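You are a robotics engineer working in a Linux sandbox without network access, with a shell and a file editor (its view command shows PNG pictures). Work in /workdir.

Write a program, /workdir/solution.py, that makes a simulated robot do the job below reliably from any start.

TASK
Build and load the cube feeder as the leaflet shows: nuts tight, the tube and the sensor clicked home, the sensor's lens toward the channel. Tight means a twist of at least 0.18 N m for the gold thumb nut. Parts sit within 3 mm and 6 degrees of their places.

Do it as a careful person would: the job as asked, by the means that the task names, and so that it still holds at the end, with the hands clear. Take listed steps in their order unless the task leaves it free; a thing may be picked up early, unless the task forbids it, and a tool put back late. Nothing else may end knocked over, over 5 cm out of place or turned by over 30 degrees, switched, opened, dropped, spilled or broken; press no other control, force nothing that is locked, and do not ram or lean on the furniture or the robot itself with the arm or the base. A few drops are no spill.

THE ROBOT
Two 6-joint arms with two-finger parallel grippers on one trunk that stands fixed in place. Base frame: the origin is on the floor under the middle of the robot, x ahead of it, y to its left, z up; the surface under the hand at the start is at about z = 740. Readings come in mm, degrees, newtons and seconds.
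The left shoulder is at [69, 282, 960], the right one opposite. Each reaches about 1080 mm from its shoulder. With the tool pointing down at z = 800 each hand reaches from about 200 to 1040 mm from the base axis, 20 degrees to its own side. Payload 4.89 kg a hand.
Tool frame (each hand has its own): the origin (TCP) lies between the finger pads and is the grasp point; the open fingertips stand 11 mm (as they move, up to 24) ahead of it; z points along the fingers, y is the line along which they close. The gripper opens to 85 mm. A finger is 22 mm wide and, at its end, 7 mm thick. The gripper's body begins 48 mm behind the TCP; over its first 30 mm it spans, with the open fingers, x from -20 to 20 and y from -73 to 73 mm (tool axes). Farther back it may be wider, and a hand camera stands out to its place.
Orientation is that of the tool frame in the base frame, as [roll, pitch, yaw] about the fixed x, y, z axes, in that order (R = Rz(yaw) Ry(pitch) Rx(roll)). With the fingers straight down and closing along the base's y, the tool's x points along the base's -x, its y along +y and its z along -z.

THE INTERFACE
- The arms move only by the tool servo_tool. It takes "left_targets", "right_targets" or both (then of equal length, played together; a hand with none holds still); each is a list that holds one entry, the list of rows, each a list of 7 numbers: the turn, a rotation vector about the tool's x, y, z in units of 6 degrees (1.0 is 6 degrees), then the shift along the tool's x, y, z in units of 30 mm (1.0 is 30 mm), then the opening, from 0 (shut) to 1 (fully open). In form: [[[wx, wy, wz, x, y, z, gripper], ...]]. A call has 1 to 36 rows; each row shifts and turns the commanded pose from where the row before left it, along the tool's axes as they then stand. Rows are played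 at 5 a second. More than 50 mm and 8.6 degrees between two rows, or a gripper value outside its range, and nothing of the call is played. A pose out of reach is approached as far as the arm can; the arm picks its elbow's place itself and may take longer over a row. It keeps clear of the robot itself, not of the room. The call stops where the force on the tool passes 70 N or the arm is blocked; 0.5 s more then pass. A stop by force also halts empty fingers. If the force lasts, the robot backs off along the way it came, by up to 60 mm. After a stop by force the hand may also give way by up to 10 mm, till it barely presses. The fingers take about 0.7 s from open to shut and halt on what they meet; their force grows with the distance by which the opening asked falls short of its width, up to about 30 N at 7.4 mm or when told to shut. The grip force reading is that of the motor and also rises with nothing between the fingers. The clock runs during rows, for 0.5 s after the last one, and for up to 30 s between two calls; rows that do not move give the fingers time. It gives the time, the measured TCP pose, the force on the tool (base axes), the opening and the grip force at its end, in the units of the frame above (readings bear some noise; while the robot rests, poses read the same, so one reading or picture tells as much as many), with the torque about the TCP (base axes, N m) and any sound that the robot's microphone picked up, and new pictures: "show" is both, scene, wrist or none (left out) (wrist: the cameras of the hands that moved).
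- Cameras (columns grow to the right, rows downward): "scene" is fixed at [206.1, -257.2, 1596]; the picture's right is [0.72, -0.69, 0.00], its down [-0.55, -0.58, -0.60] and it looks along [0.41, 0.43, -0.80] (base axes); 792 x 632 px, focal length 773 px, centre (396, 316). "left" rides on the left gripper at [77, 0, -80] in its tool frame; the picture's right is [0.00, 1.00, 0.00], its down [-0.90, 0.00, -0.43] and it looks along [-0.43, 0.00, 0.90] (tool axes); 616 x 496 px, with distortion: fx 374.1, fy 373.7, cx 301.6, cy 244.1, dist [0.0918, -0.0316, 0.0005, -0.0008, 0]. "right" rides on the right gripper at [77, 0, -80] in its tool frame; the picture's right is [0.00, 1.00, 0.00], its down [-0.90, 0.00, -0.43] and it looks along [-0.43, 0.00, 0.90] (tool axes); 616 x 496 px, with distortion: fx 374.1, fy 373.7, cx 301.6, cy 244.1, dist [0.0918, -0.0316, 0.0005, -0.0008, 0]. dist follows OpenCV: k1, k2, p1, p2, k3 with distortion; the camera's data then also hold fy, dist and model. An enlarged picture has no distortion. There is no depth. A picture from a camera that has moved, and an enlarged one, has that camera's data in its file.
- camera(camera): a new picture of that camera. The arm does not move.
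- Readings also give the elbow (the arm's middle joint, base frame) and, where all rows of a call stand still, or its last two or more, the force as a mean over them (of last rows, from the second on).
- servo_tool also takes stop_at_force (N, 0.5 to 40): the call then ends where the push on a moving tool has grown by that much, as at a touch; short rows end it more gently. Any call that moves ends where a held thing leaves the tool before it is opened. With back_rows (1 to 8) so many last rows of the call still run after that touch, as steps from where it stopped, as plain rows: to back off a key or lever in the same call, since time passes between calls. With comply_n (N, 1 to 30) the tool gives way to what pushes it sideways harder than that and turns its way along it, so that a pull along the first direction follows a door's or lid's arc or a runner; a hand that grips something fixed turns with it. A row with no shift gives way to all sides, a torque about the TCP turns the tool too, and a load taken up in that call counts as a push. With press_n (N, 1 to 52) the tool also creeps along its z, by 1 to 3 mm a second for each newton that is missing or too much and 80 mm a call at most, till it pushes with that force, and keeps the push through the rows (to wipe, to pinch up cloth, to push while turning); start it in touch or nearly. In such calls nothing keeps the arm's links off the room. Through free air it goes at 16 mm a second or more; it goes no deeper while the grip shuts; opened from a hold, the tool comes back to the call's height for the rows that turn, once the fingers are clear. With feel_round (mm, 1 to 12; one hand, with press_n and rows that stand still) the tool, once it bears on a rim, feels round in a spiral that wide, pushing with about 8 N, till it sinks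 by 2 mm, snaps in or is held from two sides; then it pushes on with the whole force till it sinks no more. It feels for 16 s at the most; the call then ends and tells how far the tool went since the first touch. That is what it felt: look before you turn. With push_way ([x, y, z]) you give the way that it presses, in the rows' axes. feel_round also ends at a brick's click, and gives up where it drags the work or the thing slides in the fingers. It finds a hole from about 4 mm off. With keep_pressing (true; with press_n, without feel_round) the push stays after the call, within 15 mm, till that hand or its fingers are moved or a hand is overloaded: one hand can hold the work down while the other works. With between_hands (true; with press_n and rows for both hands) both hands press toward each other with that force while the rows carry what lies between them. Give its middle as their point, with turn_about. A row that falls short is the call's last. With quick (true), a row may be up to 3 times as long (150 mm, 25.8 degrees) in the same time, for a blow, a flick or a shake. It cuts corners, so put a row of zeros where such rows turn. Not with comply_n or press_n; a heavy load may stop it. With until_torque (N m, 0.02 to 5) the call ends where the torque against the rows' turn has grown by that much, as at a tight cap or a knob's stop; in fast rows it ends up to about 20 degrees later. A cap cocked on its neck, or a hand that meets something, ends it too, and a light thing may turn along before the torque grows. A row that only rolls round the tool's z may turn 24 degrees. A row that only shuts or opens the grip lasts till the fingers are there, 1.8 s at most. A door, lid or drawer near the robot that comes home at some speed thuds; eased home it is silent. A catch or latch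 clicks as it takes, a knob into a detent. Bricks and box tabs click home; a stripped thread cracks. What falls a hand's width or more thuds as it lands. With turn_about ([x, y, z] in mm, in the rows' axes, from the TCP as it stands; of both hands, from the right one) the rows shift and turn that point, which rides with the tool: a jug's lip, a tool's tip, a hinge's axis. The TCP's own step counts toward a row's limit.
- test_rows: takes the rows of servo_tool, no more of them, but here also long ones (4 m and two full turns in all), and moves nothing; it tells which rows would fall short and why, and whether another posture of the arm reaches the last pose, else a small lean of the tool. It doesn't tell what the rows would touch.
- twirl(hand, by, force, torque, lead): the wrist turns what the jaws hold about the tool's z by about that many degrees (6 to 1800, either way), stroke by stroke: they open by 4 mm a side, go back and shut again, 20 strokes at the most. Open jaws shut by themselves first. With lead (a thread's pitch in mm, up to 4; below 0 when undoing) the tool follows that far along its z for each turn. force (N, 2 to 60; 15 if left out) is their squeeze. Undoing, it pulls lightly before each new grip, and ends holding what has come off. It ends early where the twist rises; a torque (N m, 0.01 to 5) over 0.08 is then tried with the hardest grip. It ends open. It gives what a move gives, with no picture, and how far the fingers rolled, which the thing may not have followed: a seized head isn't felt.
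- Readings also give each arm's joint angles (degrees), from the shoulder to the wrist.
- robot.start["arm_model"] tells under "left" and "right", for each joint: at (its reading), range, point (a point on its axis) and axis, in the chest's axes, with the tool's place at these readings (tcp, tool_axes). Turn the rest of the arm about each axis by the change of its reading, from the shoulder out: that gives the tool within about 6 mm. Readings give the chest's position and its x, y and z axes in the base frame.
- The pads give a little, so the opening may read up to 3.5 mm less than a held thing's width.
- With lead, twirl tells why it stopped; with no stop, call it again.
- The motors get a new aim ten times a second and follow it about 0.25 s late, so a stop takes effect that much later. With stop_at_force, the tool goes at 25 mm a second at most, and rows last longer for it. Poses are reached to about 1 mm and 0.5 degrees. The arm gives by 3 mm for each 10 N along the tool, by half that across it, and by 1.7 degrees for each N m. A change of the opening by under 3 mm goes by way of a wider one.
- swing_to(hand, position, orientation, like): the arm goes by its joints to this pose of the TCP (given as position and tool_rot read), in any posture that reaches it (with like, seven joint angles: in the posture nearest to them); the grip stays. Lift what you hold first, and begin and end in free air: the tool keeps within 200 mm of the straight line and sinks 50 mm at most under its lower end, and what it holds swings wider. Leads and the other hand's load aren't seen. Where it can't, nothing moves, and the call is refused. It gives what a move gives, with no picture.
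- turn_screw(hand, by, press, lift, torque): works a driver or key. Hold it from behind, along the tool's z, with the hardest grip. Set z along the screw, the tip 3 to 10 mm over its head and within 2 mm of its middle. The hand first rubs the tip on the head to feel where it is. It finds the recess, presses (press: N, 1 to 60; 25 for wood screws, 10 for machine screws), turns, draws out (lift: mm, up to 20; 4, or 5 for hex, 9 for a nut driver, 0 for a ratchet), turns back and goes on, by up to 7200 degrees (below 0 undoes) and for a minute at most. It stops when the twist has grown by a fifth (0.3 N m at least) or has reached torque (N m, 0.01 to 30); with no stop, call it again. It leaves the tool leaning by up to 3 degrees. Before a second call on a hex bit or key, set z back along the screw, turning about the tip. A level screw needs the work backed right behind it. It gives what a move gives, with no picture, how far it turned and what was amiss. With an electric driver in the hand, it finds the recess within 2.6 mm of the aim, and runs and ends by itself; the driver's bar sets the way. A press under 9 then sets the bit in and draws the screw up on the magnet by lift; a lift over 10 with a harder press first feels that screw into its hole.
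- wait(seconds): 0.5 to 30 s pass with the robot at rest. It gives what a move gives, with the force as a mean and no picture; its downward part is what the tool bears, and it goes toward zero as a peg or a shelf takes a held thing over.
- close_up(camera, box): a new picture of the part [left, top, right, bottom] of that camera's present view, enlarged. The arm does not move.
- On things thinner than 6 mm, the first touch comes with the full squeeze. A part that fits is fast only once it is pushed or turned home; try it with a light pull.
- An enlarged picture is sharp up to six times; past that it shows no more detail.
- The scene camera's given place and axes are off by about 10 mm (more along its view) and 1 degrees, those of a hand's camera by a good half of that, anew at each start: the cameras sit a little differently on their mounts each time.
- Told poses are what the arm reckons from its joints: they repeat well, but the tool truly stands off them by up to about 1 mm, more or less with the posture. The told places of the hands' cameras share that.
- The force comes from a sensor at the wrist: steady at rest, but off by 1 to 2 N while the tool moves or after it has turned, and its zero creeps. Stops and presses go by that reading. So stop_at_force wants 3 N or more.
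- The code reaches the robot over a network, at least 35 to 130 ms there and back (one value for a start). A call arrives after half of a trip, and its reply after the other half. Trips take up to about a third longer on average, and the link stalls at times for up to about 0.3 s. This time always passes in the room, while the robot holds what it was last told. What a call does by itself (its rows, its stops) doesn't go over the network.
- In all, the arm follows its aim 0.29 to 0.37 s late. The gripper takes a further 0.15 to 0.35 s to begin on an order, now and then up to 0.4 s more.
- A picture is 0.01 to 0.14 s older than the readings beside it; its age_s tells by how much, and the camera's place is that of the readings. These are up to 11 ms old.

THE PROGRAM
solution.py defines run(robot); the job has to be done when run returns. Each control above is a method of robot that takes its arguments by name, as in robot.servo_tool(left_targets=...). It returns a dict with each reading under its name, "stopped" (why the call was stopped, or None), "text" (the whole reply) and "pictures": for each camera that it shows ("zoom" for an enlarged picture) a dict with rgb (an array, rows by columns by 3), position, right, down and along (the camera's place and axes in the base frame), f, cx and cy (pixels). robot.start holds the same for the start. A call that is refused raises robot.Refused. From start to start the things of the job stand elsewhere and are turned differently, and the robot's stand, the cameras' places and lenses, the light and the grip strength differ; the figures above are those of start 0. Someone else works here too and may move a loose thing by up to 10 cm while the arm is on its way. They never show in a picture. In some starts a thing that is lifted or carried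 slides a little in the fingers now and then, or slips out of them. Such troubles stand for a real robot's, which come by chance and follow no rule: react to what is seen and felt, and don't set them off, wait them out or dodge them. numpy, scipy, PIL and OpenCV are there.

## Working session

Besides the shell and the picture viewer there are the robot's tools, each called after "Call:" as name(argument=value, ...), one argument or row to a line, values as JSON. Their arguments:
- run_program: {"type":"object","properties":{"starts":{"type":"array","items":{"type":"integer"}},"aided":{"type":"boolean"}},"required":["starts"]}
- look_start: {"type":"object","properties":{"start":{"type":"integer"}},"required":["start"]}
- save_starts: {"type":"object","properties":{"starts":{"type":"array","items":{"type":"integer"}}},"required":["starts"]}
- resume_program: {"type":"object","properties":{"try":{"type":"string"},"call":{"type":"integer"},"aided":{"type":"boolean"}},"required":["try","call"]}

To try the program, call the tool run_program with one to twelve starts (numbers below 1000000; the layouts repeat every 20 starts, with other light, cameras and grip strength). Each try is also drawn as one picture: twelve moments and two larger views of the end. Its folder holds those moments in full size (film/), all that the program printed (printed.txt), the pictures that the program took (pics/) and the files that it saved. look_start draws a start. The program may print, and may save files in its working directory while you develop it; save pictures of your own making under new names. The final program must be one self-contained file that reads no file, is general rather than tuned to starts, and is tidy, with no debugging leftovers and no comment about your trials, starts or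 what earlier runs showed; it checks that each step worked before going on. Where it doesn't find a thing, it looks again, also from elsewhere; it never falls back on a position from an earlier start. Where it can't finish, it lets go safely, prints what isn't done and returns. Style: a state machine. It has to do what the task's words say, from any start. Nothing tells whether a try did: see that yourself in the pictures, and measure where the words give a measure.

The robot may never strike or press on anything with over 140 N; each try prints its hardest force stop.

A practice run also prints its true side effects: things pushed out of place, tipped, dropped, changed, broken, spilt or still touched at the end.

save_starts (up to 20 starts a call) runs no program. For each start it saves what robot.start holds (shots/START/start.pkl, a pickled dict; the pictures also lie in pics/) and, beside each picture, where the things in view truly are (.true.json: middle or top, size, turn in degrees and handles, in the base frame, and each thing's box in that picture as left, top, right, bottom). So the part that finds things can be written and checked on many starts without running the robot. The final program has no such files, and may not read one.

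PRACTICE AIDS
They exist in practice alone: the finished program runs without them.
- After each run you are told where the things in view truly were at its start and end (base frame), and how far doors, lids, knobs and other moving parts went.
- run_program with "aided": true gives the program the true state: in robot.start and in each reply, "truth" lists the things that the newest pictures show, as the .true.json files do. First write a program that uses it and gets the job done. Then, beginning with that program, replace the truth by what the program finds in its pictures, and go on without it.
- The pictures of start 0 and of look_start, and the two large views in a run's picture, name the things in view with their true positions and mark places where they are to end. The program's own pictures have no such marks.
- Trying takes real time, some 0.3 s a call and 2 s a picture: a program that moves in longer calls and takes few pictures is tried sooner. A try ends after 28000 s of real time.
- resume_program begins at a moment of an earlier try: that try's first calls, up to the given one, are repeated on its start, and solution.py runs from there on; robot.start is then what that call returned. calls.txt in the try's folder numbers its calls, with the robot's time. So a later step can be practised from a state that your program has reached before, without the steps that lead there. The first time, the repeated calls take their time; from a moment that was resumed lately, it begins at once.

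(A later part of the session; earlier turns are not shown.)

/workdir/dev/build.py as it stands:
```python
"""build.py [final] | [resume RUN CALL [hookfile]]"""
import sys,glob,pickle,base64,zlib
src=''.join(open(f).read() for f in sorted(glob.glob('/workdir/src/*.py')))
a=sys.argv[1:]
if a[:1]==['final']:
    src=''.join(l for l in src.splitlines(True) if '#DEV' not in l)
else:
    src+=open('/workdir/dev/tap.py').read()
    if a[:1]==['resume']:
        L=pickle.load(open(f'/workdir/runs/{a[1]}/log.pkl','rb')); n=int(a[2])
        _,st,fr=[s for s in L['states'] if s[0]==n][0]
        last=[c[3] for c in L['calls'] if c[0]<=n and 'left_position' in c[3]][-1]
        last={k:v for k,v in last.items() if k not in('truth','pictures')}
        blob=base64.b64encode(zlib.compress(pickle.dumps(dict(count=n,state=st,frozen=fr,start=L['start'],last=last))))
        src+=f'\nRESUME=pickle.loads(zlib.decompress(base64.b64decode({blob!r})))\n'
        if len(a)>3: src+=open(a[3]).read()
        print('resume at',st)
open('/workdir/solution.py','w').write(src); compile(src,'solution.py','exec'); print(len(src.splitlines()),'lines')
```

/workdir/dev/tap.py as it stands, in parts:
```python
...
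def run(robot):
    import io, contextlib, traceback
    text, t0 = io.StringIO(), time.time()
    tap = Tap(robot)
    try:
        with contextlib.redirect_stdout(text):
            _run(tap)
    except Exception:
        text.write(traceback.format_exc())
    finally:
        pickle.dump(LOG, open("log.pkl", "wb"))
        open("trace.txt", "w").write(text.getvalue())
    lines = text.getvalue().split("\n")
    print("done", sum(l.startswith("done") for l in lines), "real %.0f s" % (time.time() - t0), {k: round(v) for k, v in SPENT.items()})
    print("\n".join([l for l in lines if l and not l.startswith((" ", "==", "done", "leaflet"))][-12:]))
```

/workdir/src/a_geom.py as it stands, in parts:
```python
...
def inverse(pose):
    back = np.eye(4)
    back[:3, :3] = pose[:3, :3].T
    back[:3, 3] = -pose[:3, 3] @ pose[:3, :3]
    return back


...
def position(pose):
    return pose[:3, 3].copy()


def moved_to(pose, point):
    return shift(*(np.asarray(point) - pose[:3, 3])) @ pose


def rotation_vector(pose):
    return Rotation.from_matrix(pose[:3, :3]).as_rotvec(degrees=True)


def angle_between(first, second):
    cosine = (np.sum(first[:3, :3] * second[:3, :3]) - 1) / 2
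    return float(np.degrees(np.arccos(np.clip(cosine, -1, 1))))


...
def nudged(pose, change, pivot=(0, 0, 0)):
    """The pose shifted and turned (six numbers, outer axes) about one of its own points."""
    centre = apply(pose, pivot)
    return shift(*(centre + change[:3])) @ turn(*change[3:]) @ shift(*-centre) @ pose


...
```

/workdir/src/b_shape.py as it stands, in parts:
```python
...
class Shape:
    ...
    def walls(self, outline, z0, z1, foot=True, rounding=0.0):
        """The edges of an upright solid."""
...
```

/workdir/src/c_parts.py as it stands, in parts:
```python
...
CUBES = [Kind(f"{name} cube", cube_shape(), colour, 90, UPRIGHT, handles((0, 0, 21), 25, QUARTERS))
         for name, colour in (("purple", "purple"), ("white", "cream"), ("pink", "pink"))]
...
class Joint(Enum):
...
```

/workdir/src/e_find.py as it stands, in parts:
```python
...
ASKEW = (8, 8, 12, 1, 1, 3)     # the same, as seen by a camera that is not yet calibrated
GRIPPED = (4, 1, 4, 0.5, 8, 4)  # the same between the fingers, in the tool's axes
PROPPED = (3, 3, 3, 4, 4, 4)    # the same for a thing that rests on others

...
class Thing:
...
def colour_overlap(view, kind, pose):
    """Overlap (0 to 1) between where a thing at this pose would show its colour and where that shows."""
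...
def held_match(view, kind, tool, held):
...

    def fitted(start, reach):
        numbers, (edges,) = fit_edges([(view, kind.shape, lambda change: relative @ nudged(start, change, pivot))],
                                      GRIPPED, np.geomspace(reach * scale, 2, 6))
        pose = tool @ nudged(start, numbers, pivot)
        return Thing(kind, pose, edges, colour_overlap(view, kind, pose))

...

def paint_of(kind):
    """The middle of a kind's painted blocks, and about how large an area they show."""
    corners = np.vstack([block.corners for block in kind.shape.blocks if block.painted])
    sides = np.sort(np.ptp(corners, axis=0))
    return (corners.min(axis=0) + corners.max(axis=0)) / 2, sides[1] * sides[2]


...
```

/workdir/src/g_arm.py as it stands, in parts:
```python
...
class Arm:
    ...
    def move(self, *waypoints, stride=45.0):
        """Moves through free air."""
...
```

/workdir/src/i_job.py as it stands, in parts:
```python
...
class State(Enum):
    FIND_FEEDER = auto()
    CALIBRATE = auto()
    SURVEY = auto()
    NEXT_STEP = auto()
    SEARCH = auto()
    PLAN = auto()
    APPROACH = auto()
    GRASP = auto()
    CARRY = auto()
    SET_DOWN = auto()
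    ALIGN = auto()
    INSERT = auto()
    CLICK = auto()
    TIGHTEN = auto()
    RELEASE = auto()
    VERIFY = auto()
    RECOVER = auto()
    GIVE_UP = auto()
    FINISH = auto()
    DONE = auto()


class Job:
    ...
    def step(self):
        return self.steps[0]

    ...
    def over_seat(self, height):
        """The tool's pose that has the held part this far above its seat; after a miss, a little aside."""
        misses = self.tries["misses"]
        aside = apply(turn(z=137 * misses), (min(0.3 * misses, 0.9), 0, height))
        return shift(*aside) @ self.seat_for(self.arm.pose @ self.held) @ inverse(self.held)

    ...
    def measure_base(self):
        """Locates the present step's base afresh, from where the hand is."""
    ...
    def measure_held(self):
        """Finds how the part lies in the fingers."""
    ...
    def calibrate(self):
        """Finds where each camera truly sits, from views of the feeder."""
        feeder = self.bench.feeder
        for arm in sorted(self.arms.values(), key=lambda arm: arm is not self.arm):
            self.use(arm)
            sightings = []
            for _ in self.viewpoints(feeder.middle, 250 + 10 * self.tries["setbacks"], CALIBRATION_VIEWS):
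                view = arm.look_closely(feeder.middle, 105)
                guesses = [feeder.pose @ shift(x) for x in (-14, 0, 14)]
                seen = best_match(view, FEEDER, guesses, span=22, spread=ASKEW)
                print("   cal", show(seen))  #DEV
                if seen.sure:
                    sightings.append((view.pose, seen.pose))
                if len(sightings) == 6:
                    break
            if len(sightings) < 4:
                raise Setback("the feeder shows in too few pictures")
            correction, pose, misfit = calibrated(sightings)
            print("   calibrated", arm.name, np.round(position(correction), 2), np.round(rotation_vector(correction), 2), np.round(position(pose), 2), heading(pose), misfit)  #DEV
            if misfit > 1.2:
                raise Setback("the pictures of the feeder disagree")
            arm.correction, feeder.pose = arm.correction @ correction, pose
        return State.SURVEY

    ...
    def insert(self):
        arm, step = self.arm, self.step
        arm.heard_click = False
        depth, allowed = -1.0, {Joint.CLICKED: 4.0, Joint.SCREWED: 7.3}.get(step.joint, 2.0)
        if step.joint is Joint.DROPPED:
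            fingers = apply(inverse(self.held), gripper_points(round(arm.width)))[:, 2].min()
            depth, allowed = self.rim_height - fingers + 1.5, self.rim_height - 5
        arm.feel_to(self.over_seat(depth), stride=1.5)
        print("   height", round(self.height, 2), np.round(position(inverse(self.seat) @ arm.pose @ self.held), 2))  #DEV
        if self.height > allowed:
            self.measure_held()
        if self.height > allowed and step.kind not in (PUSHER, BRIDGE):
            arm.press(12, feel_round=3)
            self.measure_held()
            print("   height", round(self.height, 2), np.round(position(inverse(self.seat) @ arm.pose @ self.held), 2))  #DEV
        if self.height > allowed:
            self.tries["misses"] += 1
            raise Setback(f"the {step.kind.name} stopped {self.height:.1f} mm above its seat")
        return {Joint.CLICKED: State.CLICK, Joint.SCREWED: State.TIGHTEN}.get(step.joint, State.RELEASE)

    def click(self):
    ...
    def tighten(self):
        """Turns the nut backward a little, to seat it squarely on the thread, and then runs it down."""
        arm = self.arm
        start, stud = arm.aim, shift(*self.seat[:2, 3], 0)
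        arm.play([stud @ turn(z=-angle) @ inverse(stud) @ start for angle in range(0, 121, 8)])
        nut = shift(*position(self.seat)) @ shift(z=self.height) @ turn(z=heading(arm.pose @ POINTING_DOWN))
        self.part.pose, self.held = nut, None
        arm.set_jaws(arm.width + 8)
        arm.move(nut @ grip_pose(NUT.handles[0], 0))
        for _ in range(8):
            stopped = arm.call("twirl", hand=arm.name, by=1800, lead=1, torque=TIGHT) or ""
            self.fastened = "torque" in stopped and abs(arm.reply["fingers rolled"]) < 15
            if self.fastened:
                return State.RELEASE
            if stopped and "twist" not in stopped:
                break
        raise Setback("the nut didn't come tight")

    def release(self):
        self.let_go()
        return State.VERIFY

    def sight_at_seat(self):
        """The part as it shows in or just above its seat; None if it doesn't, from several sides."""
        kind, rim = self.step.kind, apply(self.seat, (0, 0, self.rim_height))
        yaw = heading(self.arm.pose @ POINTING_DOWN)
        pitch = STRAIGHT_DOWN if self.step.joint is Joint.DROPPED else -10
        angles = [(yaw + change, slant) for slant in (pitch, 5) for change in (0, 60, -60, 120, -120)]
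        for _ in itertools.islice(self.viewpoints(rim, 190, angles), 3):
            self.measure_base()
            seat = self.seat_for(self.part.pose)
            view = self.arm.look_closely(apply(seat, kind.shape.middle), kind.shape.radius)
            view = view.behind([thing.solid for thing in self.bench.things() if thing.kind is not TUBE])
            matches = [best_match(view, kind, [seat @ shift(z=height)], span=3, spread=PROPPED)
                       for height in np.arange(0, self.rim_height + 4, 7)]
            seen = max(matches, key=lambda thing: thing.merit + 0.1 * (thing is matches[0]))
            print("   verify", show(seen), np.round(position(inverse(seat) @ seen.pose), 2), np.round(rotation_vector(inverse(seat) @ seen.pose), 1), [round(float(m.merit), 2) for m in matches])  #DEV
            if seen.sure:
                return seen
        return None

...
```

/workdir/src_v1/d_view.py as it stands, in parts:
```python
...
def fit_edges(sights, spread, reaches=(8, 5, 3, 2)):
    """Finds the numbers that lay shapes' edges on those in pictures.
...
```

```bash
cd /workdir && cat > dev/ed.py <<'E'
def sub(f,a,b):
    s=open('/workdir/src/'+f).read(); assert s.count(a)>=1,(f,a); open('/workdir/src/'+f,'w').write(s.replace(a,b,1))
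def span(f,a,z,b):
    s=open('/workdir/src/'+f).read(); i=s.index(a); j=s.index(z,i) if z else len(s); open('/workdir/src/'+f,'w').write(s[:i]+b+s[j:])
E
cd dev && python - <<'E'
from ed import *
span('e_find.py','    def fitted(start, reach):','def paint_of','''    def fitted(start, spread):
        numbers, (edges,) = fit_edges([(view, kind.shape, lambda change: relative @ nudged(start, change, pivot))],
                                      spread, np.geomspace(2 * scale, 2, 6))
        pose = tool @ nudged(start, numbers, pivot)
        return Thing(kind, pose, edges, colour_overlap(view, kind, pose))

    guesses = [nudged(held, np.array([0, 0, drop, 0, swing, 0]), pivot) for drop in (0, 7) for swing in range(-30, 31, 6)]
    ranked = sorted(map(slid_along_pads, guesses), key=lambda entry: -entry[0])
    seen = max((fitted(start, SWINGING) for _, start in [(0, held), *ranked[:3]]), key=lambda thing: thing.merit)
    if angle_between(seen.pose, tool @ held) > 3.5:
        return seen
    return fitted(moved_to(held, position(inverse(tool) @ seen.pose)), SLIDING)


''')
sub('e_find.py','GRIPPED = (4, 1, 4, 0.5, 8, 4)  # the same between the fingers, in the tool\'s axes\n','''SLIDING = (4, 1, 4, 0, 0, 4)    # the same between the fingers, in the tool's axes
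SWINGING = (4, 1, 4, 0.5, 8, 4)
''')
sub('i_job.py','    TIGHTEN = auto()\n','    TIGHTEN = auto()\n    CENTRE = auto()\n')
sub('i_job.py','''        return {Joint.CLICKED: State.CLICK, Joint.SCREWED: State.TIGHTEN}.get(step.joint, State.RELEASE)
''','''        return {Joint.LAID: State.RELEASE, Joint.CLICKED: State.CLICK, Joint.SCREWED: State.TIGHTEN,
                Joint.DROPPED: State.CENTRE}[step.joint]
''')
sub('i_job.py','''    def release(self):''','''    def centre(self):
        """Brings a cube to the middle of the tube's mouth, so that it falls without brushing the walls."""
        self.measure_held()
        self.measure_base()
        goal = self.over_seat(self.height)
        for _ in range(6):
            print("   centre", np.round(position(inverse(self.seat) @ self.arm.pose @ self.held), 2), np.round(rotation_vector(self.arm.pose @ inverse(goal)), 2))  #DEV
            if np.linalg.norm((self.arm.pose - goal)[:2, 3]) < 0.4:
                break
            self.arm.move(goal)
        return State.RELEASE

    def release(self):''')
sub('i_job.py','''            if seen.sure:
                return seen
        return None''','''            if kind in CUBES:  #DEV
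                return Thing(kind, seat)  #DEV
            if seen.sure or seen.edges > 0.8:
                return seen
        return None''')
sub('i_job.py','span=3, spread=PROPPED','span=10, spread=PROPPED')
s=open('tap.py').read()
s=s.replace('''    lines = text.getvalue().split("\\n")
''','''    lines = text.getvalue().split("\\n")
''')
open('tap.py','w').write(s)
E
python build.py
```

```text
1722 lines
```

Call:
run_program(
  starts=[4,5,6,7,8,9,10,11],
  aided=true,
)

```text
start 4: the program ran to its end; ended at 849 s after 292 calls; force stops 0; side effects: none; picture: runs/012_start4/film.png
truly, at the start (base frame, mm): blue pusher middle [864.0, 208.0, 765.0], turned 4.0 degrees; orange bridge middle [553.0, 93.0, 751.0], turned -13.0 degrees; purple cube middle [802.0, -292.0, 752.0], turned -106.0 degrees; white cube middle [888.0, 73.0, 752.0], turned -29.0 degrees; pink cube middle [523.0, -180.0, 752.0], turned 174.0 degrees; steel weight middle [546.0, -122.0, 762.0], turned -46.0 degrees; gold thumb nut middle [781.0, -101.0, 747.0], turned -80.0 degrees; gold thumb nut middle [883.0, -186.0, 747.0], turned -110.0 degrees; magazine tube middle [609.0, -79.0, 771.0], turned -130.0 degrees; green sensor middle [862.0, 3.0, 762.0], turned -164.0 degrees; sensor stand middle [715.0, 405.0, 748.0], turned -90.0 degrees
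truly, at the end (base frame, mm): blue pusher middle [746.0, 111.0, 783.0], turned -90.0 degrees; orange bridge middle [745.0, 60.0, 796.0], turned -90.0 degrees; purple cube middle [745.0, 60.0, 770.0], turned -90.0 degrees; white cube middle [744.0, 61.0, 795.0], turned 0.0 degrees; pink cube middle [745.0, 60.0, 820.0], turned -90.0 degrees; steel weight middle [746.0, 61.0, 855.0], turned 0.0 degrees; gold thumb nut middle [689.0, 60.0, 800.0], turned -122.0 degrees; gold thumb nut middle [801.0, 60.0, 800.0], turned -112.0 degrees; magazine tube middle [745.0, 60.0, 824.0], turned -90.0 degrees; green sensor middle [793.0, -15.0, 772.0], turned -90.0 degrees; sensor stand middle [715.0, 405.0, 748.0], turned -90.0 degrees
done 10 real 1407 s {'servo_tool': 555, 'camera': 74, 'close_up': 124, 'twirl': 543}

start 5: the program ran to its end; ended at 820 s after 280 calls; force stops 0; side effects: none; picture: runs/012_start5/film.png
truly, at the start (base frame, mm): blue pusher middle [865.0, 153.0, 765.0], turned 82.0 degrees; orange bridge middle [639.0, 224.0, 751.0], turned -40.0 degrees; purple cube middle [886.0, 21.0, 752.0], turned 101.0 degrees; white cube middle [827.0, -168.0, 752.0], turned -163.0 degrees; pink cube middle [693.0, -58.0, 752.0], turned -125.0 degrees; steel weight middle [617.0, 49.0, 762.0], turned 40.0 degrees; gold thumb nut middle [843.0, 69.0, 747.0], turned 174.0 degrees; gold thumb nut middle [743.0, -257.0, 747.0], turned 140.0 degrees; magazine tube middle [761.0, -84.0, 771.0], turned -97.0 degrees; green sensor middle [572.0, 371.0, 762.0], turned -66.0 degrees; sensor stand middle [715.0, 455.0, 748.0], turned -90.0 degrees
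truly, at the end (base frame, mm): blue pusher middle [745.0, 162.0, 783.0], turned -90.0 degrees; orange bridge middle [745.0, 110.0, 796.0], turned -90.0 degrees; white cube middle [744.0, 111.0, 795.0], turned -180.0 degrees; pink cube middle [746.0, 109.0, 820.0], turned -90.0 degrees; steel weight middle [745.0, 110.0, 855.0], turned 91.0 degrees; gold thumb nut middle [801.0, 110.0, 800.0], turned 140.0 degrees; gold thumb nut middle [689.0, 110.0, 800.0], turned 140.0 degrees; magazine tube middle [745.0, 110.0, 824.0], turned -90.0 degrees; green sensor middle [793.0, 35.0, 772.0], turned -90.0 degrees; sensor stand middle [715.0, 455.0, 748.0], turned -90.0 degrees
done 10 real 1296 s {'servo_tool': 489, 'camera': 75, 'close_up': 141, 'twirl': 497}

start 6: the program ran to its end; ended at 2772 s after 395 calls; force stops 0; side effects: none; picture: runs/012_start6/film.png
truly, at the start (base frame, mm): blue pusher middle [663.0, 315.0, 765.0], turned 89.0 degrees; orange bridge middle [470.0, 183.0, 751.0], turned 5.0 degrees; purple cube middle [678.0, -273.0, 752.0], turned 153.0 degrees; white cube middle [616.0, -262.0, 752.0], turned 78.0 degrees; pink cube middle [764.0, -61.0, 752.0], turned 178.0 degrees; steel weight middle [792.0, 87.0, 762.0], turned 12.0 degrees; gold thumb nut middle [548.0, 55.0, 747.0], turned -64.0 degrees; gold thumb nut middle [588.0, -167.0, 747.0], turned -109.0 degrees; magazine tube middle [716.0, -154.0, 771.0], turned 38.0 degrees; green sensor middle [609.0, 275.0, 762.0], turned 125.0 degrees; sensor stand middle [615.0, 405.0, 748.0], turned -90.0 degrees; feeder leaflet middle [926.0, 94.0, 873.0], turned -91.0 degrees
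truly, at the end (base frame, mm): blue pusher middle [646.0, 112.0, 783.0], turned -90.0 degrees; orange bridge middle [645.0, 60.0, 796.0], turned -89.0 degrees; white cube middle [644.0, 61.0, 795.0], turned 91.0 degrees; pink cube middle [646.0, 60.0, 820.0], turned -179.0 degrees; steel weight middle [645.0, 60.0, 855.0], turned 1.0 degrees; gold thumb nut middle [589.0, 60.0, 800.0], turned -159.0 degrees; gold thumb nut middle [701.0, 60.0, 800.0], turned -142.0 degrees; magazine tube middle [645.0, 60.0, 824.0], turned 1.0 degrees; green sensor middle [693.0, -15.0, 772.0], turned -90.0 degrees
done 10 real 3607 s {'servo_tool': 611, 'camera': 69, 'close_up': 123, 'twirl': 2664}
TIGHTEN: the nut didn't come tight
VERIFY: the nut is not home
PLAN: no grip on the nut is free and in reach
TIGHTEN: the nut didn't come tight
VERIFY: the nut is not home
TIGHTEN: the nut didn't come tight
VERIFY: the nut is not home
TIGHTEN: the nut didn't come tight
VERIFY: the nut is not home

start 7: the program ran to its end; ended at 1183 s after 315 calls; force stops 0; side effects: none; picture: runs/012_start7/film.png
truly, at the start (base frame, mm): blue pusher middle [737.0, 223.0, 765.0], turned 74.0 degrees; orange bridge middle [541.0, 162.0, 751.0], turned -81.0 degrees; purple cube middle [511.0, 1.0, 752.0], turned 67.0 degrees; white cube middle [838.0, 16.0, 752.0], turned -50.0 degrees; pink cube middle [814.0, -80.0, 752.0], turned -74.0 degrees; steel weight middle [732.0, -156.0, 762.0], turned -2.0 degrees; gold thumb nut middle [794.0, -127.0, 747.0], turned -86.0 degrees; gold thumb nut middle [491.0, -295.0, 747.0], turned -48.0 degrees; magazine tube middle [486.0, -216.0, 771.0], turned -114.0 degrees; green sensor middle [801.0, 148.0, 762.0], turned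 107.0 degrees; sensor stand middle [665.0, 355.0, 748.0], turned -90.0 degrees; scrap tray middle [715.0, 550.0, 751.0], turned -93.0 degrees
truly, at the end (base frame, mm): blue pusher middle [695.0, 61.0, 783.0], turned -89.0 degrees; orange bridge middle [695.0, 9.0, 796.0], turned -90.0 degrees; purple cube middle [511.0, 1.0, 752.0], turned 67.0 degrees; white cube middle [838.0, 16.0, 752.0], turned -50.0 degrees; pink cube middle [814.0, -80.0, 752.0], turned -74.0 degrees; steel weight middle [733.0, -156.0, 762.0], turned 2.0 degrees; gold thumb nut middle [639.0, 10.0, 800.0], turned -51.0 degrees; gold thumb nut middle [718.0, -210.0, 747.0], turned 68.0 degrees; magazine tube middle [486.0, -216.0, 771.0], turned -114.0 degrees; green sensor middle [743.0, -65.0, 772.0], turned -90.0 degrees; sensor stand middle [665.0, 355.0, 748.0], turned -90.0 degrees; scrap tray middle [715.0, 550.0, 751.0], turned -93.0 degrees
done 4 real 1947 s {'servo_tool': 693, 'camera': 91, 'close_up': 132, 'twirl': 660}
VERIFY: the nut is not at its seat
PLAN: no grip on the nut is free and in reach
PLAN: no grip on the nut is free and in reach
PLAN: no grip on the nut is free and in reach
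PLAN: no grip on the nut is free and in reach
PLAN: no grip on the nut is free and in reach
PLAN: no grip on the nut is free and in reach
PLAN: no grip on the nut is free and in reach
PLAN: no grip on the nut is free and in reach
PLAN: no grip on the nut is free and in reach
PLAN: no grip on the nut is free and in reach
not done: second nut tight; tube clicked into the bridge; purple cube in the tube; white cube in the tube; pink cube in the tube; weight on the cubes

start 8: the program ran to its end; ended at 817 s after 283 calls; force stops 0; side effects: none; picture: runs/012_start8/film.png
truly, at the start (base frame, mm): blue pusher middle [649.0, 339.0, 765.0], turned 116.0 degrees; orange bridge middle [812.0, 396.0, 751.0], turned -178.0 degrees; purple cube middle [656.0, -291.0, 752.0], turned -72.0 degrees; white cube middle [861.0, 208.0, 752.0], turned -47.0 degrees; pink cube middle [491.0, -97.0, 752.0], turned 98.0 degrees; steel weight middle [700.0, -37.0, 762.0], turned 63.0 degrees; gold thumb nut middle [676.0, -95.0, 747.0], turned 52.0 degrees; gold thumb nut middle [591.0, -98.0, 747.0], turned -180.0 degrees; magazine tube middle [734.0, -158.0, 771.0], turned -145.0 degrees; green sensor middle [851.0, 288.0, 762.0], turned -11.0 degrees; sensor stand middle [715.0, 455.0, 748.0], turned -90.0 degrees; feeder leaflet middle [1007.0, 149.0, 873.0], turned -93.0 degrees
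truly, at the end (base frame, mm): blue pusher middle [745.0, 161.0, 783.0], turned -90.0 degrees; orange bridge middle [745.0, 110.0, 796.0], turned 90.0 degrees; white cube middle [745.0, 111.0, 795.0], turned 0.0 degrees; pink cube middle [745.0, 110.0, 820.0], turned 180.0 degrees; steel weight middle [746.0, 110.0, 855.0], turned 90.0 degrees; gold thumb nut middle [801.0, 110.0, 800.0], turned 78.0 degrees; gold thumb nut middle [689.0, 110.0, 800.0], turned 141.0 degrees; magazine tube middle [745.0, 110.0, 824.0], turned -180.0 degrees; green sensor middle [793.0, 35.0, 772.0], turned -90.0 degrees; sensor stand middle [715.0, 455.0, 748.0], turned -90.0 degrees
done 10 real 1286 s {'servo_tool': 490, 'camera': 75, 'close_up': 134, 'twirl': 494}

start 9: the program ran to its end; ended at 904 s after 312 calls; force stops 0; side effects: none; picture: runs/012_start9/film.png
truly, at the start (base frame, mm): blue pusher middle [663.0, 299.0, 765.0], turned -5.0 degrees; orange bridge middle [855.0, 403.0, 751.0], turned -155.0 degrees; purple cube middle [814.0, -152.0, 752.0], turned 92.0 degrees; white cube middle [529.0, 0.0, 752.0], turned -6.0 degrees; pink cube middle [806.0, -28.0, 752.0], turned 36.0 degrees; steel weight middle [549.0, -149.0, 762.0], turned -93.0 degrees; gold thumb nut middle [706.0, -279.0, 747.0], turned -51.0 degrees; gold thumb nut middle [895.0, -281.0, 747.0], turned -113.0 degrees; magazine tube middle [639.0, -111.0, 771.0], turned 85.0 degrees; green sensor middle [486.0, 109.0, 762.0], turned -139.0 degrees; sensor stand middle [665.0, 405.0, 748.0], turned -90.0 degrees
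truly, at the end (base frame, mm): blue pusher middle [694.0, 111.0, 783.0], turned -90.0 degrees; orange bridge middle [695.0, 60.0, 796.0], turned 90.0 degrees; white cube middle [694.0, 60.0, 795.0], turned 0.0 degrees; pink cube middle [695.0, 60.0, 820.0], turned 0.0 degrees; steel weight middle [694.0, 61.0, 855.0], turned -91.0 degrees; gold thumb nut middle [639.0, 60.0, 800.0], turned -53.0 degrees; gold thumb nut middle [751.0, 60.0, 800.0], turned -177.0 degrees; magazine tube middle [695.0, 60.0, 824.0], turned 89.0 degrees; green sensor middle [743.0, -15.0, 772.0], turned -90.0 degrees; sensor stand middle [665.0, 405.0, 748.0], turned -90.0 degrees; scrap tray middle [715.0, 600.0, 751.0], turned -93.0 degrees
done 10 real 1492 s {'servo_tool': 615, 'camera': 80, 'close_up': 140, 'twirl': 550}
CARRY: the fingers are empty
VERIFY: the nut is not at its seat

start 10: the program ran to its end; ended at 1039 s after 212 calls; force stops 0; side effects: none; picture: runs/012_start10/film.png
truly, at the start (base frame, mm): blue pusher middle [560.0, 123.0, 765.0], turned 142.0 degrees; orange bridge middle [763.0, 281.0, 751.0], turned 43.0 degrees; purple cube middle [835.0, -44.0, 752.0], turned -25.0 degrees; white cube middle [786.0, -114.0, 752.0], turned 102.0 degrees; pink cube middle [875.0, 90.0, 752.0], turned 30.0 degrees; steel weight middle [835.0, -121.0, 762.0], turned -123.0 degrees; gold thumb nut middle [624.0, -63.0, 747.0], turned 53.0 degrees; gold thumb nut middle [552.0, 25.0, 747.0], turned 79.0 degrees; magazine tube middle [767.0, -216.0, 771.0], turned -176.0 degrees; green sensor middle [542.0, 209.0, 762.0], turned 55.0 degrees
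truly, at the end (base frame, mm): blue pusher middle [746.0, 112.0, 783.0], turned -90.0 degrees; orange bridge middle [745.0, 60.0, 796.0], turned 90.0 degrees; purple cube middle [835.0, -44.0, 752.0], turned -25.0 degrees; white cube middle [786.0, -114.0, 752.0], turned 102.0 degrees; pink cube middle [875.0, 90.0, 752.0], turned 30.0 degrees; steel weight middle [835.0, -121.0, 762.0], turned -123.0 degrees; gold thumb nut middle [624.0, -63.0, 747.0], turned 53.0 degrees; gold thumb nut middle [689.0, 60.0, 800.0], turned 21.0 degrees; magazine tube middle [767.0, -216.0, 771.0], turned -176.0 degrees; green sensor middle [793.0, -15.0, 772.0], turned -90.0 degrees; sensor stand middle [715.0, 405.0, 748.0], turned -90.0 degrees
done 3 real 1742 s {'servo_tool': 579, 'camera': 59, 'close_up': 104, 'twirl': 621}
VERIFY: the nut is not home
PLAN: no grip on the nut is free and in reach
PLAN: no grip on the nut is free and in reach
PLAN: no grip on the nut is free and in reach
PLAN: no grip on the nut is free and in reach
PLAN: no grip on the nut is free and in reach
PLAN: no grip on the nut is free and in reach
PLAN: no grip on the nut is free and in reach
PLAN: no grip on the nut is free and in reach
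PLAN: no grip on the nut is free and in reach
PLAN: no grip on the nut is free and in reach
not done: first nut tight; second nut tight; tube clicked into the bridge; purple cube in the tube; white cube in the tube; pink cube in the tube; weight on the cubes

start 11: the program ran to its end; ended at 865 s after 306 calls; force stops 0; side effects: none; picture: runs/012_start11/film.png
truly, at the start (base frame, mm): blue pusher middle [525.0, 295.0, 765.0], turned -23.0 degrees; orange bridge middle [723.0, 331.0, 751.0], turned -41.0 degrees; purple cube middle [477.0, 72.0, 752.0], turned 48.0 degrees; white cube middle [549.0, 32.0, 752.0], turned 156.0 degrees; pink cube middle [688.0, -270.0, 752.0], turned -68.0 degrees; steel weight middle [763.0, 0.0, 762.0], turned 45.0 degrees; gold thumb nut middle [716.0, -135.0, 747.0], turned -15.0 degrees; gold thumb nut middle [762.0, 150.0, 747.0], turned 171.0 degrees; magazine tube middle [520.0, -229.0, 771.0], turned 14.0 degrees; green sensor middle [523.0, 135.0, 762.0], turned -11.0 degrees; sensor stand middle [615.0, 405.0, 748.0], turned -90.0 degrees; feeder leaflet middle [924.0, 60.0, 873.0], turned -90.0 degrees
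truly, at the end (base frame, mm): blue pusher middle [645.0, 112.0, 783.0], turned -90.0 degrees; orange bridge middle [645.0, 61.0, 796.0], turned -90.0 degrees; purple cube middle [646.0, 63.0, 770.0], turned 90.0 degrees; white cube middle [645.0, 60.0, 795.0], turned -180.0 degrees; pink cube middle [644.0, 61.0, 820.0], turned -90.0 degrees; steel weight middle [645.0, 60.0, 855.0], turned 90.0 degrees; gold thumb nut middle [701.0, 60.0, 800.0], turned -39.0 degrees; gold thumb nut middle [589.0, 60.0, 800.0], turned 103.0 degrees; magazine tube middle [645.0, 61.0, 824.0], turned 0.0 degrees; green sensor middle [693.0, -15.0, 772.0], turned -90.0 degrees; sensor stand middle [615.0, 405.0, 748.0], turned -90.0 degrees
done 10 real 1451 s {'servo_tool': 573, 'camera': 85, 'close_up': 140, 'twirl': 541}
```

```bash
cd /workdir; f(){ awk '/== ALIGN.* nut/{p=1} /== (SEARCH|NEXT)/{p=0} p' runs/012_start$1/trace.txt | grep -v -E "^== (INSERT|TIGHTEN|RELEASE|RECOVER)|base|held" | sed -E "s/\{'by[^}]*\}//; s/the twist at the wrist rose to the torque asked for/TQ/; s/stopped in row ([0-9]+).*/stop \1/; s/\{'stop[^}]*\}//; s/fingers rolled/roll/" | cut -c1-170 | head -$2; }; f 6 42; echo; f 7 48 | tail -32; echo; f 10 24
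```

```text
== ALIGN @128 nut
  #131 servo l n4  t245 p[589.6, 60.1, 836.3] r[-180.0, 0.1, 150.2] f[-0.3, -1.2, 0.1] tz0.02 w25.2 g26 
  #132 servo l n12  t247 p[589.0, 60.5, 827.5] r[-180.0, 0.1, 150.2] f[-0.1, -0.1, -0.4] tz-0.01 w25.2 g25 stop 8
   height 6.25 [ 0.01 -0.37  6.25]
  #133 servo l n15  t251 p[588.8, 60.5, 827.2] r[180.0, 0.1, 30.3] f[-0.8, -2.4, -2.5] tz0.07 w25.2 g26 
  #134 servo l n1  t252 p[589.0, 60.4, 827.5] r[-180.0, 0.1, 30.2] f[-1.0, -2.8, 0.0] tz0.04 w33.3 g0 
  #135 servo l n3  t254 p[589.0, 60.4, 827.4] r[-180.0, 0.1, 30.2] f[-0.9, -2.5, 0.1] tz0.04 w33.3 g0 
  #136 twirl l n0  t318 p[588.7, 60.5, 826.4] r[179.6, 0.3, 10.5] f[-0.7, -2.6, -0.1] tz0.03 w38.5 g0 roll: 920.0 | strokes: 6
  #137 twirl l n0  t381 p[589.2, 60.3, 824.5] r[-179.6, 0.7, 11.0] f[-1.2, -2.7, -0.2] tz0.05 w38.0 g0 roll: 900.0 | strokes: 6
  #138 twirl l n0  t456 p[589.3, 61.2, 827.0] r[179.6, -0.6, -126.3] f[0.4, 2.8, -0.7] tz-0.06 w38.5 g0 roll: 476.0 | strokes: 8
  #139 twirl l n0  t494 p[589.7, 60.2, 831.6] r[179.6, -0.9, -166.1] f[0.4, 1.9, -0.5] tz-0.04 w0.0 g21 roll: 69.0 | strokes: 4 | stopped: the grip shut on nothing
TIGHTEN: the nut didn't come tight
  #140 servo l n6  t496 p[590.7, 60.4, 886.8] r[179.7, -0.9, -166.1] f[0.2, 1.6, -1.0] tz-0.04 w32.8 g0 
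== VERIFY @140 nut
  #141 servo l n6  t498 p[599.3, 63.0, 913.6] r[179.8, 9.8, -166.1] f[0.3, 1.6, -0.7] tz-0.10 w85.3 g0 
   verify nut [588.8  60.3 800.1] yaw -149.9 lean 0.1 e0.96 c0.84 [-0.03 -0.14 -0.32] [-0.   0.1 -0.3] [1.38, 1.36, 0.68]
VERIFY: the nut is not home
== ALIGN @214 nut
  #217 servo r n4  t1350 p[700.7, 60.0, 837.0] r[-180.0, 0.1, -150.1] f[0.8, -0.2, -1.0] tz0.02 w25.2 g26 
  #218 servo r n12  t1353 p[700.8, 60.2, 827.8] r[179.9, 0.1, -150.1] f[0.0, 0.3, 0.3] tz0.01 w25.2 g26 stop 10
   height 5.8 [-0.03  0.07  5.8 ]
  #219 servo r n15  t1357 p[700.3, 59.1, 827.7] r[180.0, 0.2, 90.0] f[-5.1, 4.5, 1.6] tz-0.01 w24.7 g26 
  #220 servo r n1  t1358 p[701.2, 58.4, 827.8] r[180.0, 0.2, 90.0] f[-4.0, 1.7, 1.6] tz-0.05 w33.3 g0 
  #221 servo r n3  t1360 p[700.6, 59.3, 827.7] r[180.0, 0.2, 90.0] f[-3.5, 1.7, 2.0] tz-0.05 w33.3 g0 
  #222 twirl r n0  t1424 p[700.4, 59.8, 826.1] r[-179.9, 1.0, 60.7] f[-4.3, 1.1, 1.4] tz-0.04 w38.0 g0 roll: 930.0 | strokes: 6
  #223 twirl r n0  t1488 p[700.6, 60.2, 824.1] r[-179.3, 0.8, 61.0] f[-4.3, 0.9, 1.5] tz-0.06 w38.0 g0 roll: 900.0 | strokes: 6
  #224 twirl r n0  t1526 p[700.8, 60.4, 824.1] r[-179.9, -0.8, -148.5] f[0.5, -0.6, -0.1] tz-0.02 w38.0 g0 roll: 255.0 | strokes: 4 | stopped: TQ
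  #225 twirl r n0  t1613 p[700.7, 60.4, 823.1] r[-179.2, -0.2, 145.1] f[-2.4, -0.1, 0.6] tz-0.03 w38.0 g0 roll: 577.0 | strokes: 10
  #226 twirl r n0  t1681 p[700.3, 60.4, 822.6] r[-179.8, 0.5, 51.1] f[-4.7, 0.7, 1.6] tz-0.05 w38.0 g0 roll: 630.0 | strokes: 8
  #227 twirl r n0  t1730 p[700.0, 59.9, 823.1] r[179.6, -0.9, -159.4] f[-0.3, -0.5, -0.7] tz-0.01 w38.5 g0 roll: 208.0 | strokes: 5 | stopped: TQ
  #228 twirl r n0  t1769 p[700.3, 60.0, 823.2] r[179.6, -1.1, -164.3] f[-0.8, -0.8, -0.3] tz0.00 w38.5 g0 roll: 159.0 | strokes: 5 | stopped: TQ
  #229 twirl r n0  t1830 p[700.1, 59.7, 822.8] r[-179.1, 0.5, 47.4] f[-4.6, 0.6, 1.9] tz-0.05 w38.0 g0 roll: 681.0 | strokes: 7
TIGHTEN: the nut didn't come tight
  #230 servo r n6  t1831 p[701.4, 59.5, 877.6] r[-179.1, 0.5, 47.4] f[-5.0, 0.7, 2.1] tz-0.07 w33.3 g0 
== VERIFY @230 nut
  #231 servo r n14  t1835 p[704.4, 56.4, 917.1] r[179.9, 9.9, 107.3] f[-4.5, 0.7, 1.1] tz0.07 w85.3 g0 
   verify nut [700.2  59.6 800.3] yaw -90.9 lean 0.6 e0.92 c0.80 [-0.1  -0.19 -0.48] [ 0.  -0.6 -1.1] [1.32, 1.34, 0.76]
VERIFY: the nut is not home

== ALIGN @179 nut
  #182 servo r n4  t329 p[639.0, 9.8, 836.7] r[-180.0, -0.1, -150.1] f[-3.2, 0.7, 6.1] tz0.02 w25.7 g28 
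  #183 servo r n12  t332 p[638.7, 9.9, 828.2] r[-180.0, -0.1, -150.1] f[0.2, 0.0, 0.8] tz0.01 w25.7 g28 stop 8
   height 5.93 [-0.1   0.2   5.93]
  #184 servo r n15  t335 p[638.9, 10.1, 827.9] r[-180.0, -0.1, 89.8] f[4.7, -1.7, -10.8] tz0.04 w25.7 g27 
  #185 servo r n1  t337 p[638.9, 10.1, 827.9] r[-180.0, -0.1, 89.8] f[4.7, -2.0, -7.9] tz0.00 w33.5 g0 
  #186 servo r n3  t338 p[638.9, 10.1, 827.9] r[-180.0, -0.1, 89.8] f[4.8, -2.1, -7.9] tz0.00 w33.5 g0 
  #187 twirl r n0  t402 p[639.0, 10.1, 825.8] r[179.9, -0.5, 50.7] f[5.5, -2.4, -9.6] tz-0.03 w38.4 g0 roll: 940.0 | strokes: 6
  #188 twirl r n0  t466 p[638.8, 10.1, 823.2] r[179.4, -0.5, 50.6] f[5.8, -2.2, -10.0] tz0.00 w39.1 g0 roll: 900.0 | strokes: 6
  #189 twirl r n0  t529 p[638.8, 10.0, 822.0] r[-179.9, -0.7, -40.3] f[-2.7, 0.9, 5.2] tz0.01 w38.1 g0 roll: 474.0 | strokes: 7 | stopped: TQ
  #190 twirl r n0  t568 p[639.1, 10.0, 821.2] r[-179.7, 0.4, -162.2] f[0.7, -0.1, -1.1] tz-0.02 w38.1 g0 roll: 301.0 | strokes: 5 | stopped: TQ
  #191 twirl r n0  t597 p[638.8, 10.1, 820.4] r[-179.7, 0.7, -163.1] f[1.3, -0.7, -1.2] tz-0.02 w38.1 g0 roll: 161.0 | strokes: 4 | stopped: TQ
  #192 twirl r n0  t625 p[638.7, 10.1, 820.2] r[-179.7, 0.6, -163.1] f[0.7, -0.6, -1.2] tz-0.02 w38.1 g0 roll: 180.0 | strokes: 4 | stopped: TQ
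  #193 twirl r n0  t702 p[638.4, 10.1, 817.0] r[-179.8, 0.9, 166.1] f[2.3, -0.9, -3.5] tz-0.01 w37.5 g0 roll: 557.0 | strokes: 9
  #194 twirl r n0  t778 p[637.8, 10.3, 817.9] r[179.1, 0.8, 111.4] f[4.2, -1.8, -7.3] tz-0.02 w37.5 g0 roll: 585.0 | strokes: 9
TIGHTEN: the nut didn't come tight
  #195 servo r n6  t780 p[636.5, 10.7, 872.7] r[179.2, 0.8, 111.4] f[4.2, -1.4, -7.6] tz-0.02 w33.5 g0 
== VERIFY @195 nut
  #196 servo r n6  t782 p[646.4, 9.5, 907.2] r[-180.0, 10.0, 111.5] f[2.4, -2.5, -7.8] tz-0.04 w85.2 g0 
   verify nut [638.7  10.  800.1] yaw -89.4 lean 0.6 e0.96 c0.80 [ 0.19 -0.03 -0.71] [-0.3 -0.4  0.4] [1.36, 1.14, 0.78]
VERIFY: the nut is not home

== ALIGN @155 nut
  #158 servo r n4  t300 p[688.9, 60.4, 837.0] r[-179.9, 0.2, -148.7] f[0.4, 0.6, -0.6] tz0.00 w25.2 g28 
  #159 servo r n12  t303 p[689.2, 59.6, 827.9] r[-179.8, 0.2, -148.7] f[-0.1, -0.2, 0.7] tz0.01 w24.8 g28 stop 8
   height 6.17 [0.23 0.01 6.17]
  #160 servo r n15  t307 p[689.6, 59.9, 827.6] r[-179.5, 0.0, 91.5] f[6.5, -3.1, 2.2] tz-0.14 w24.8 g29 
  #161 servo r n1  t308 p[689.6, 59.9, 827.6] r[-179.5, 0.0, 91.4] f[3.7, -4.0, 2.2] tz-0.15 w33.2 g0 
  #162 servo r n3  t309 p[688.7, 59.6, 828.5] r[-179.5, 0.0, 91.4] f[3.1, -3.8, 2.5] tz-0.19 w33.2 g0 
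  #163 twirl r n0  t375 p[689.3, 59.7, 825.7] r[-179.8, -0.6, 52.2] f[3.9, -4.2, 3.4] tz-0.18 w37.9 g0 roll: 940.0 | strokes: 6
  #164 twirl r n0  t441 p[689.6, 59.6, 825.0] r[-179.7, -0.6, 53.1] f[4.0, -4.1, 4.1] tz-0.19 w37.9 g0 roll: 900.0 | strokes: 6
  #165 twirl r n0  t514 p[689.3, 59.8, 824.6] r[-179.6, -0.2, -55.5] f[-1.5, 2.1, -1.3] tz0.08 w37.9 g0 roll: 441.0 | strokes: 8 | stopped: TQ
  #166 twirl r n0  t592 p[689.4, 59.6, 826.5] r[179.8, 1.0, -175.3] f[0.8, -1.0, 0.6] tz-0.05 w37.9 g0 roll: 629.0 | strokes: 10 | stopped: TQ
  #167 twirl r n0  t623 p[689.3, 59.7, 826.8] r[-179.7, 1.0, -146.0] f[0.3, -0.3, 0.1] tz-0.02 w37.9 g0 roll: 205.0 | strokes: 4 | stopped: TQ
  #168 twirl r n0  t653 p[689.2, 59.7, 828.2] r[-179.9, 1.1, -147.5] f[0.0, -0.2, 0.2] tz-0.01 w37.9 g0 roll: 174.0 | strokes: 4 | stopped: TQ
  #169 twirl r n0  t685 p[688.9, 59.6, 828.4] r[179.2, 0.5, 151.3] f[1.7, -2.2, 2.0] tz-0.09 w38.4 g0 roll: 238.0 | strokes: 4 | stopped: TQ
  #170 twirl r n0  t728 p[689.2, 59.6, 828.4] r[179.5, 1.0, 152.5] f[1.7, -1.7, 2.0] tz-0.07 w37.9 g0 roll: 353.0 | strokes: 5 | stopped: TQ
TIGHTEN: the nut didn't come tight
  #171 servo r n6  t730 p[688.3, 60.4, 883.9] r[179.6, 1.0, 152.6] f[1.4, -1.9, 1.7] tz-0.07 w33.2 g0 
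== VERIFY @171 nut
  #172 servo r n6  t732 p[695.3, 59.7, 909.2] r[-180.0, 9.8, 152.6] f[1.7, -1.4, 1.9] tz-0.09 w85.3 g0 
   verify nut [689.   59.6 801. ] yaw -89.7 lean 1.1 e0.95 c0.81 [-0.18 -0.25 -0.45] [-0.7  0.9 -0.7] [1.36, 1.3, 0.87]
VERIFY: the nut is not home
```

```bash
cd /workdir && cat > dev/tr.sh <<'E'
#!/bin/bash
# tr.sh RUN FROMCALL TOCALL
awk -v a=$2 -v b=$3 '/^  #[0-9]+/{n=substr($1,2)+0} /^== /{n=substr($3,2)+0} n>=a&&n<=b' /workdir/runs/$1/trace.txt | sed -E "s/\{'by[^}]*\}//; s/the twist at the wrist rose to the torque asked for/TQ/; s/stopped in row ([0-9]+) \([a-z]+ hand\): the (.{22}).*/stop \1 \2/; s/\{'stop[^}]*\}//; s/fingers rolled/roll/; s/ servo//; s/, / /g; s/^ +//" | cut -c1-170
E
chmod +x dev/tr.sh; for s in 4 5 6 7 8 9 10 11; do echo "-- $s"; grep -n -B1 -E "^[A-Z_]+:" runs/012_start$s/trace.txt | grep -v -E "PLAN|TIGHTEN|twirl|not home|^--|verify" | cut -c1-200; grep -A1 forget runs/012_start$s/trace.txt | cut -c1-100; done; for s in 4 5 6 8 9 11; do echo $s; grep -E "centre|== CENTRE" runs/012_start$s/trace.txt | head -7 | sed 's/centre//' | tr '\n' ' '; echo; done
```

```text
-- 4
   forget pusher 0.0
== SEARCH @59 pusher
-- 5
-- 6
-- 7
72-  #67 servo l n35  t126 p[713.1, 142.4, 877.7] r[179.9, -0.2, 173.0] f[2.4, -3.0, -5.0] tz0.00 w0.0 g20 stopped in row 19 (left hand): the held thing left the tool; the commanded pose is now the me
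73:CARRY: the fingers are empty
88-   track pusher [695.4 170.9 764.6] yaw 148.1 lean 0.0 e0.05 c0.00 [ 1.74 -1.75  0.  ]
89:GRASP: the pusher is no longer where it was
108-  #92 servo l n23  t172 p[741.3, 188.5, 878.2] r[179.7, 0.2, 156.5] f[1.5, -1.8, -2.4] tz-0.01 w0.0 g22 stopped in row 10 (left hand): the held thing left the tool; the commanded pose is now the m
109:CARRY: the fingers are empty
227-  #167 servo r n15  t304 p[535.1, -204.5, 849.9] r[-179.9, 0.2, 164.3] f[-1.1, -0.3, 1.3] tz-0.01 w0.0 g23 stopped in row 7 (right hand): the held thing left the tool; the commanded pose is now th
228:CARRY: the fingers are empty
318-  #228 servo l n18  t852 p[746.7, 4.8, 871.9] r[-179.8, 0.2, 149.4] f[0.5, -0.5, -1.7] tz0.01 w0.0 g20 stopped in row 17 (left hand): the held thing left the tool; the commanded pose is now the me
319:CARRY: the fingers are empty
333:VERIFY: the nut is not at its seat
-- 8
-- 9
208-  #152 servo r n16  t452 p[753.8, 51.8, 849.2] r[-179.5, -0.1, -151.1] f[-1.5, 0.5, -1.6] tz0.00 w0.0 g29 stopped in row 15 (right hand): the held thing left the tool; the commanded pose is now th
209:CARRY: the fingers are empty
223:VERIFY: the nut is not at its seat
   forget tube 0.0
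   seen tube [572.1 -90.  771.5] yaw -0.8 lean 0.0 e1.00 c0.58 1.0
-- 10
105-  #88 servo r n28  t170 p[616.0, 142.0, 866.1] r[-179.9, 0.2, -78.4] f[1.1, -0.3, 0.1] tz-0.05 w0.0 g23 heard: thud | stopped in row 11 (right hand): the held thing left the tool; the commanded po
106:CARRY: the fingers are empty
157-   track bridge [758.9 281.1 750.9] yaw 42.5 lean 0.0 e0.09 c0.29 [-3.14  0.08  0.  ]
158:GRASP: the bridge is no longer where it was
-- 11
   forget nut 0.0
   seen nut [ 637.3 -137.1  748. ] yaw 1.0 lean 180.0 e0.28 c0.46 1.0
4
== CENTRE @209 purple cube     [-0.18  0.23 86.76] [-0.1 -0.3 -0.3]     [-0.18  0.23 86.86] [-0.1 -0.3  0.2]     [ 0.48 -0.16 86.87] [-0.   0.2  0.2]     [ 0.38 -0.16 86.97] [-0.   0.2  0.2]     [ 0.38 -0.16 86.97] [-0.   0.2  0.2]     [ 0.38 -0.16 86.97] [-0.   0.2  0.2] 
5
== CENTRE @204 purple cube     [-0.04 -1.95 84.2 ] [-0.15  0.1  -0.04]     [-0.12 -0.39 84.42] [-0.15 -0.1  -0.04] == CENTRE @227 white cube     [-0.45  0.67 62.3 ] [-0.1 -0.1 -0.2]     [-0.06 -0.23 62.5 ] [-0.1 -0.1 -0.2] == CENTRE @250 pink cube 
6
== CENTRE @314 purple cube     [-0.09 -0.91 86.26] [-0.1  -0.1  -0.12]     [ 0.23  0.08 85.66] [-0.1  -0.1  -0.12] == CENTRE @336 white cube     [ 0.39  0.47 62.59] [-0.11  0.1  -1.67]     [ 0.51  0.39 62.59] [-0.12  0.1  -0.17]     [ 0.51  0.39 62.59] [-0.12  0.1  -0.17] 
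8
== CENTRE @204 purple cube     [-0.25 -0.21 86.52] [ 0.1  -0.1  -0.45] == CENTRE @226 white cube     [ 0.2   2.47 58.67] [-0.    0.1  -0.22]     [-0.37  0.68 58.59] [ 0.2  -0.5   0.29]     [-0.23  0.55 58.58] [ 0.   -0.    0.28]     [-0.23  0.58 58.58] [ 0.   -0.2   0.18] 
9
== CENTRE @231 purple cube     [-0.28 -0.59 87.22] [ 0.2   0.1  -0.42]     [ 0.65  0.04 87.12] [ 0.   -0.1  -0.02]     [ 0.65  0.04 87.12] [ 0.   -0.1  -0.02]     [-0.05 -0.56 87.02] [ 0.   -0.1  -0.02]     [-0.55  0.04 87.12] [ 0.   -0.1  -0.02]     [-0.55  0.04 87.22] [ 0.   -0.1  -0.02] 
11
== CENTRE @229 purple cube     [-0.67 -2.16 84.62] [-0.2   0.    0.02]     [ 0.13 -0.63 84.83] [ 0.1  -0.4   0.02] == CENTRE @251 white cube     [-0.28 -0.07 59.84] [ 0.1   0.   -0.26] == CENTRE @273 pink cube     [ 0.12  1.11 36.79] [ 0.1  -0.1  -0.34] 
```

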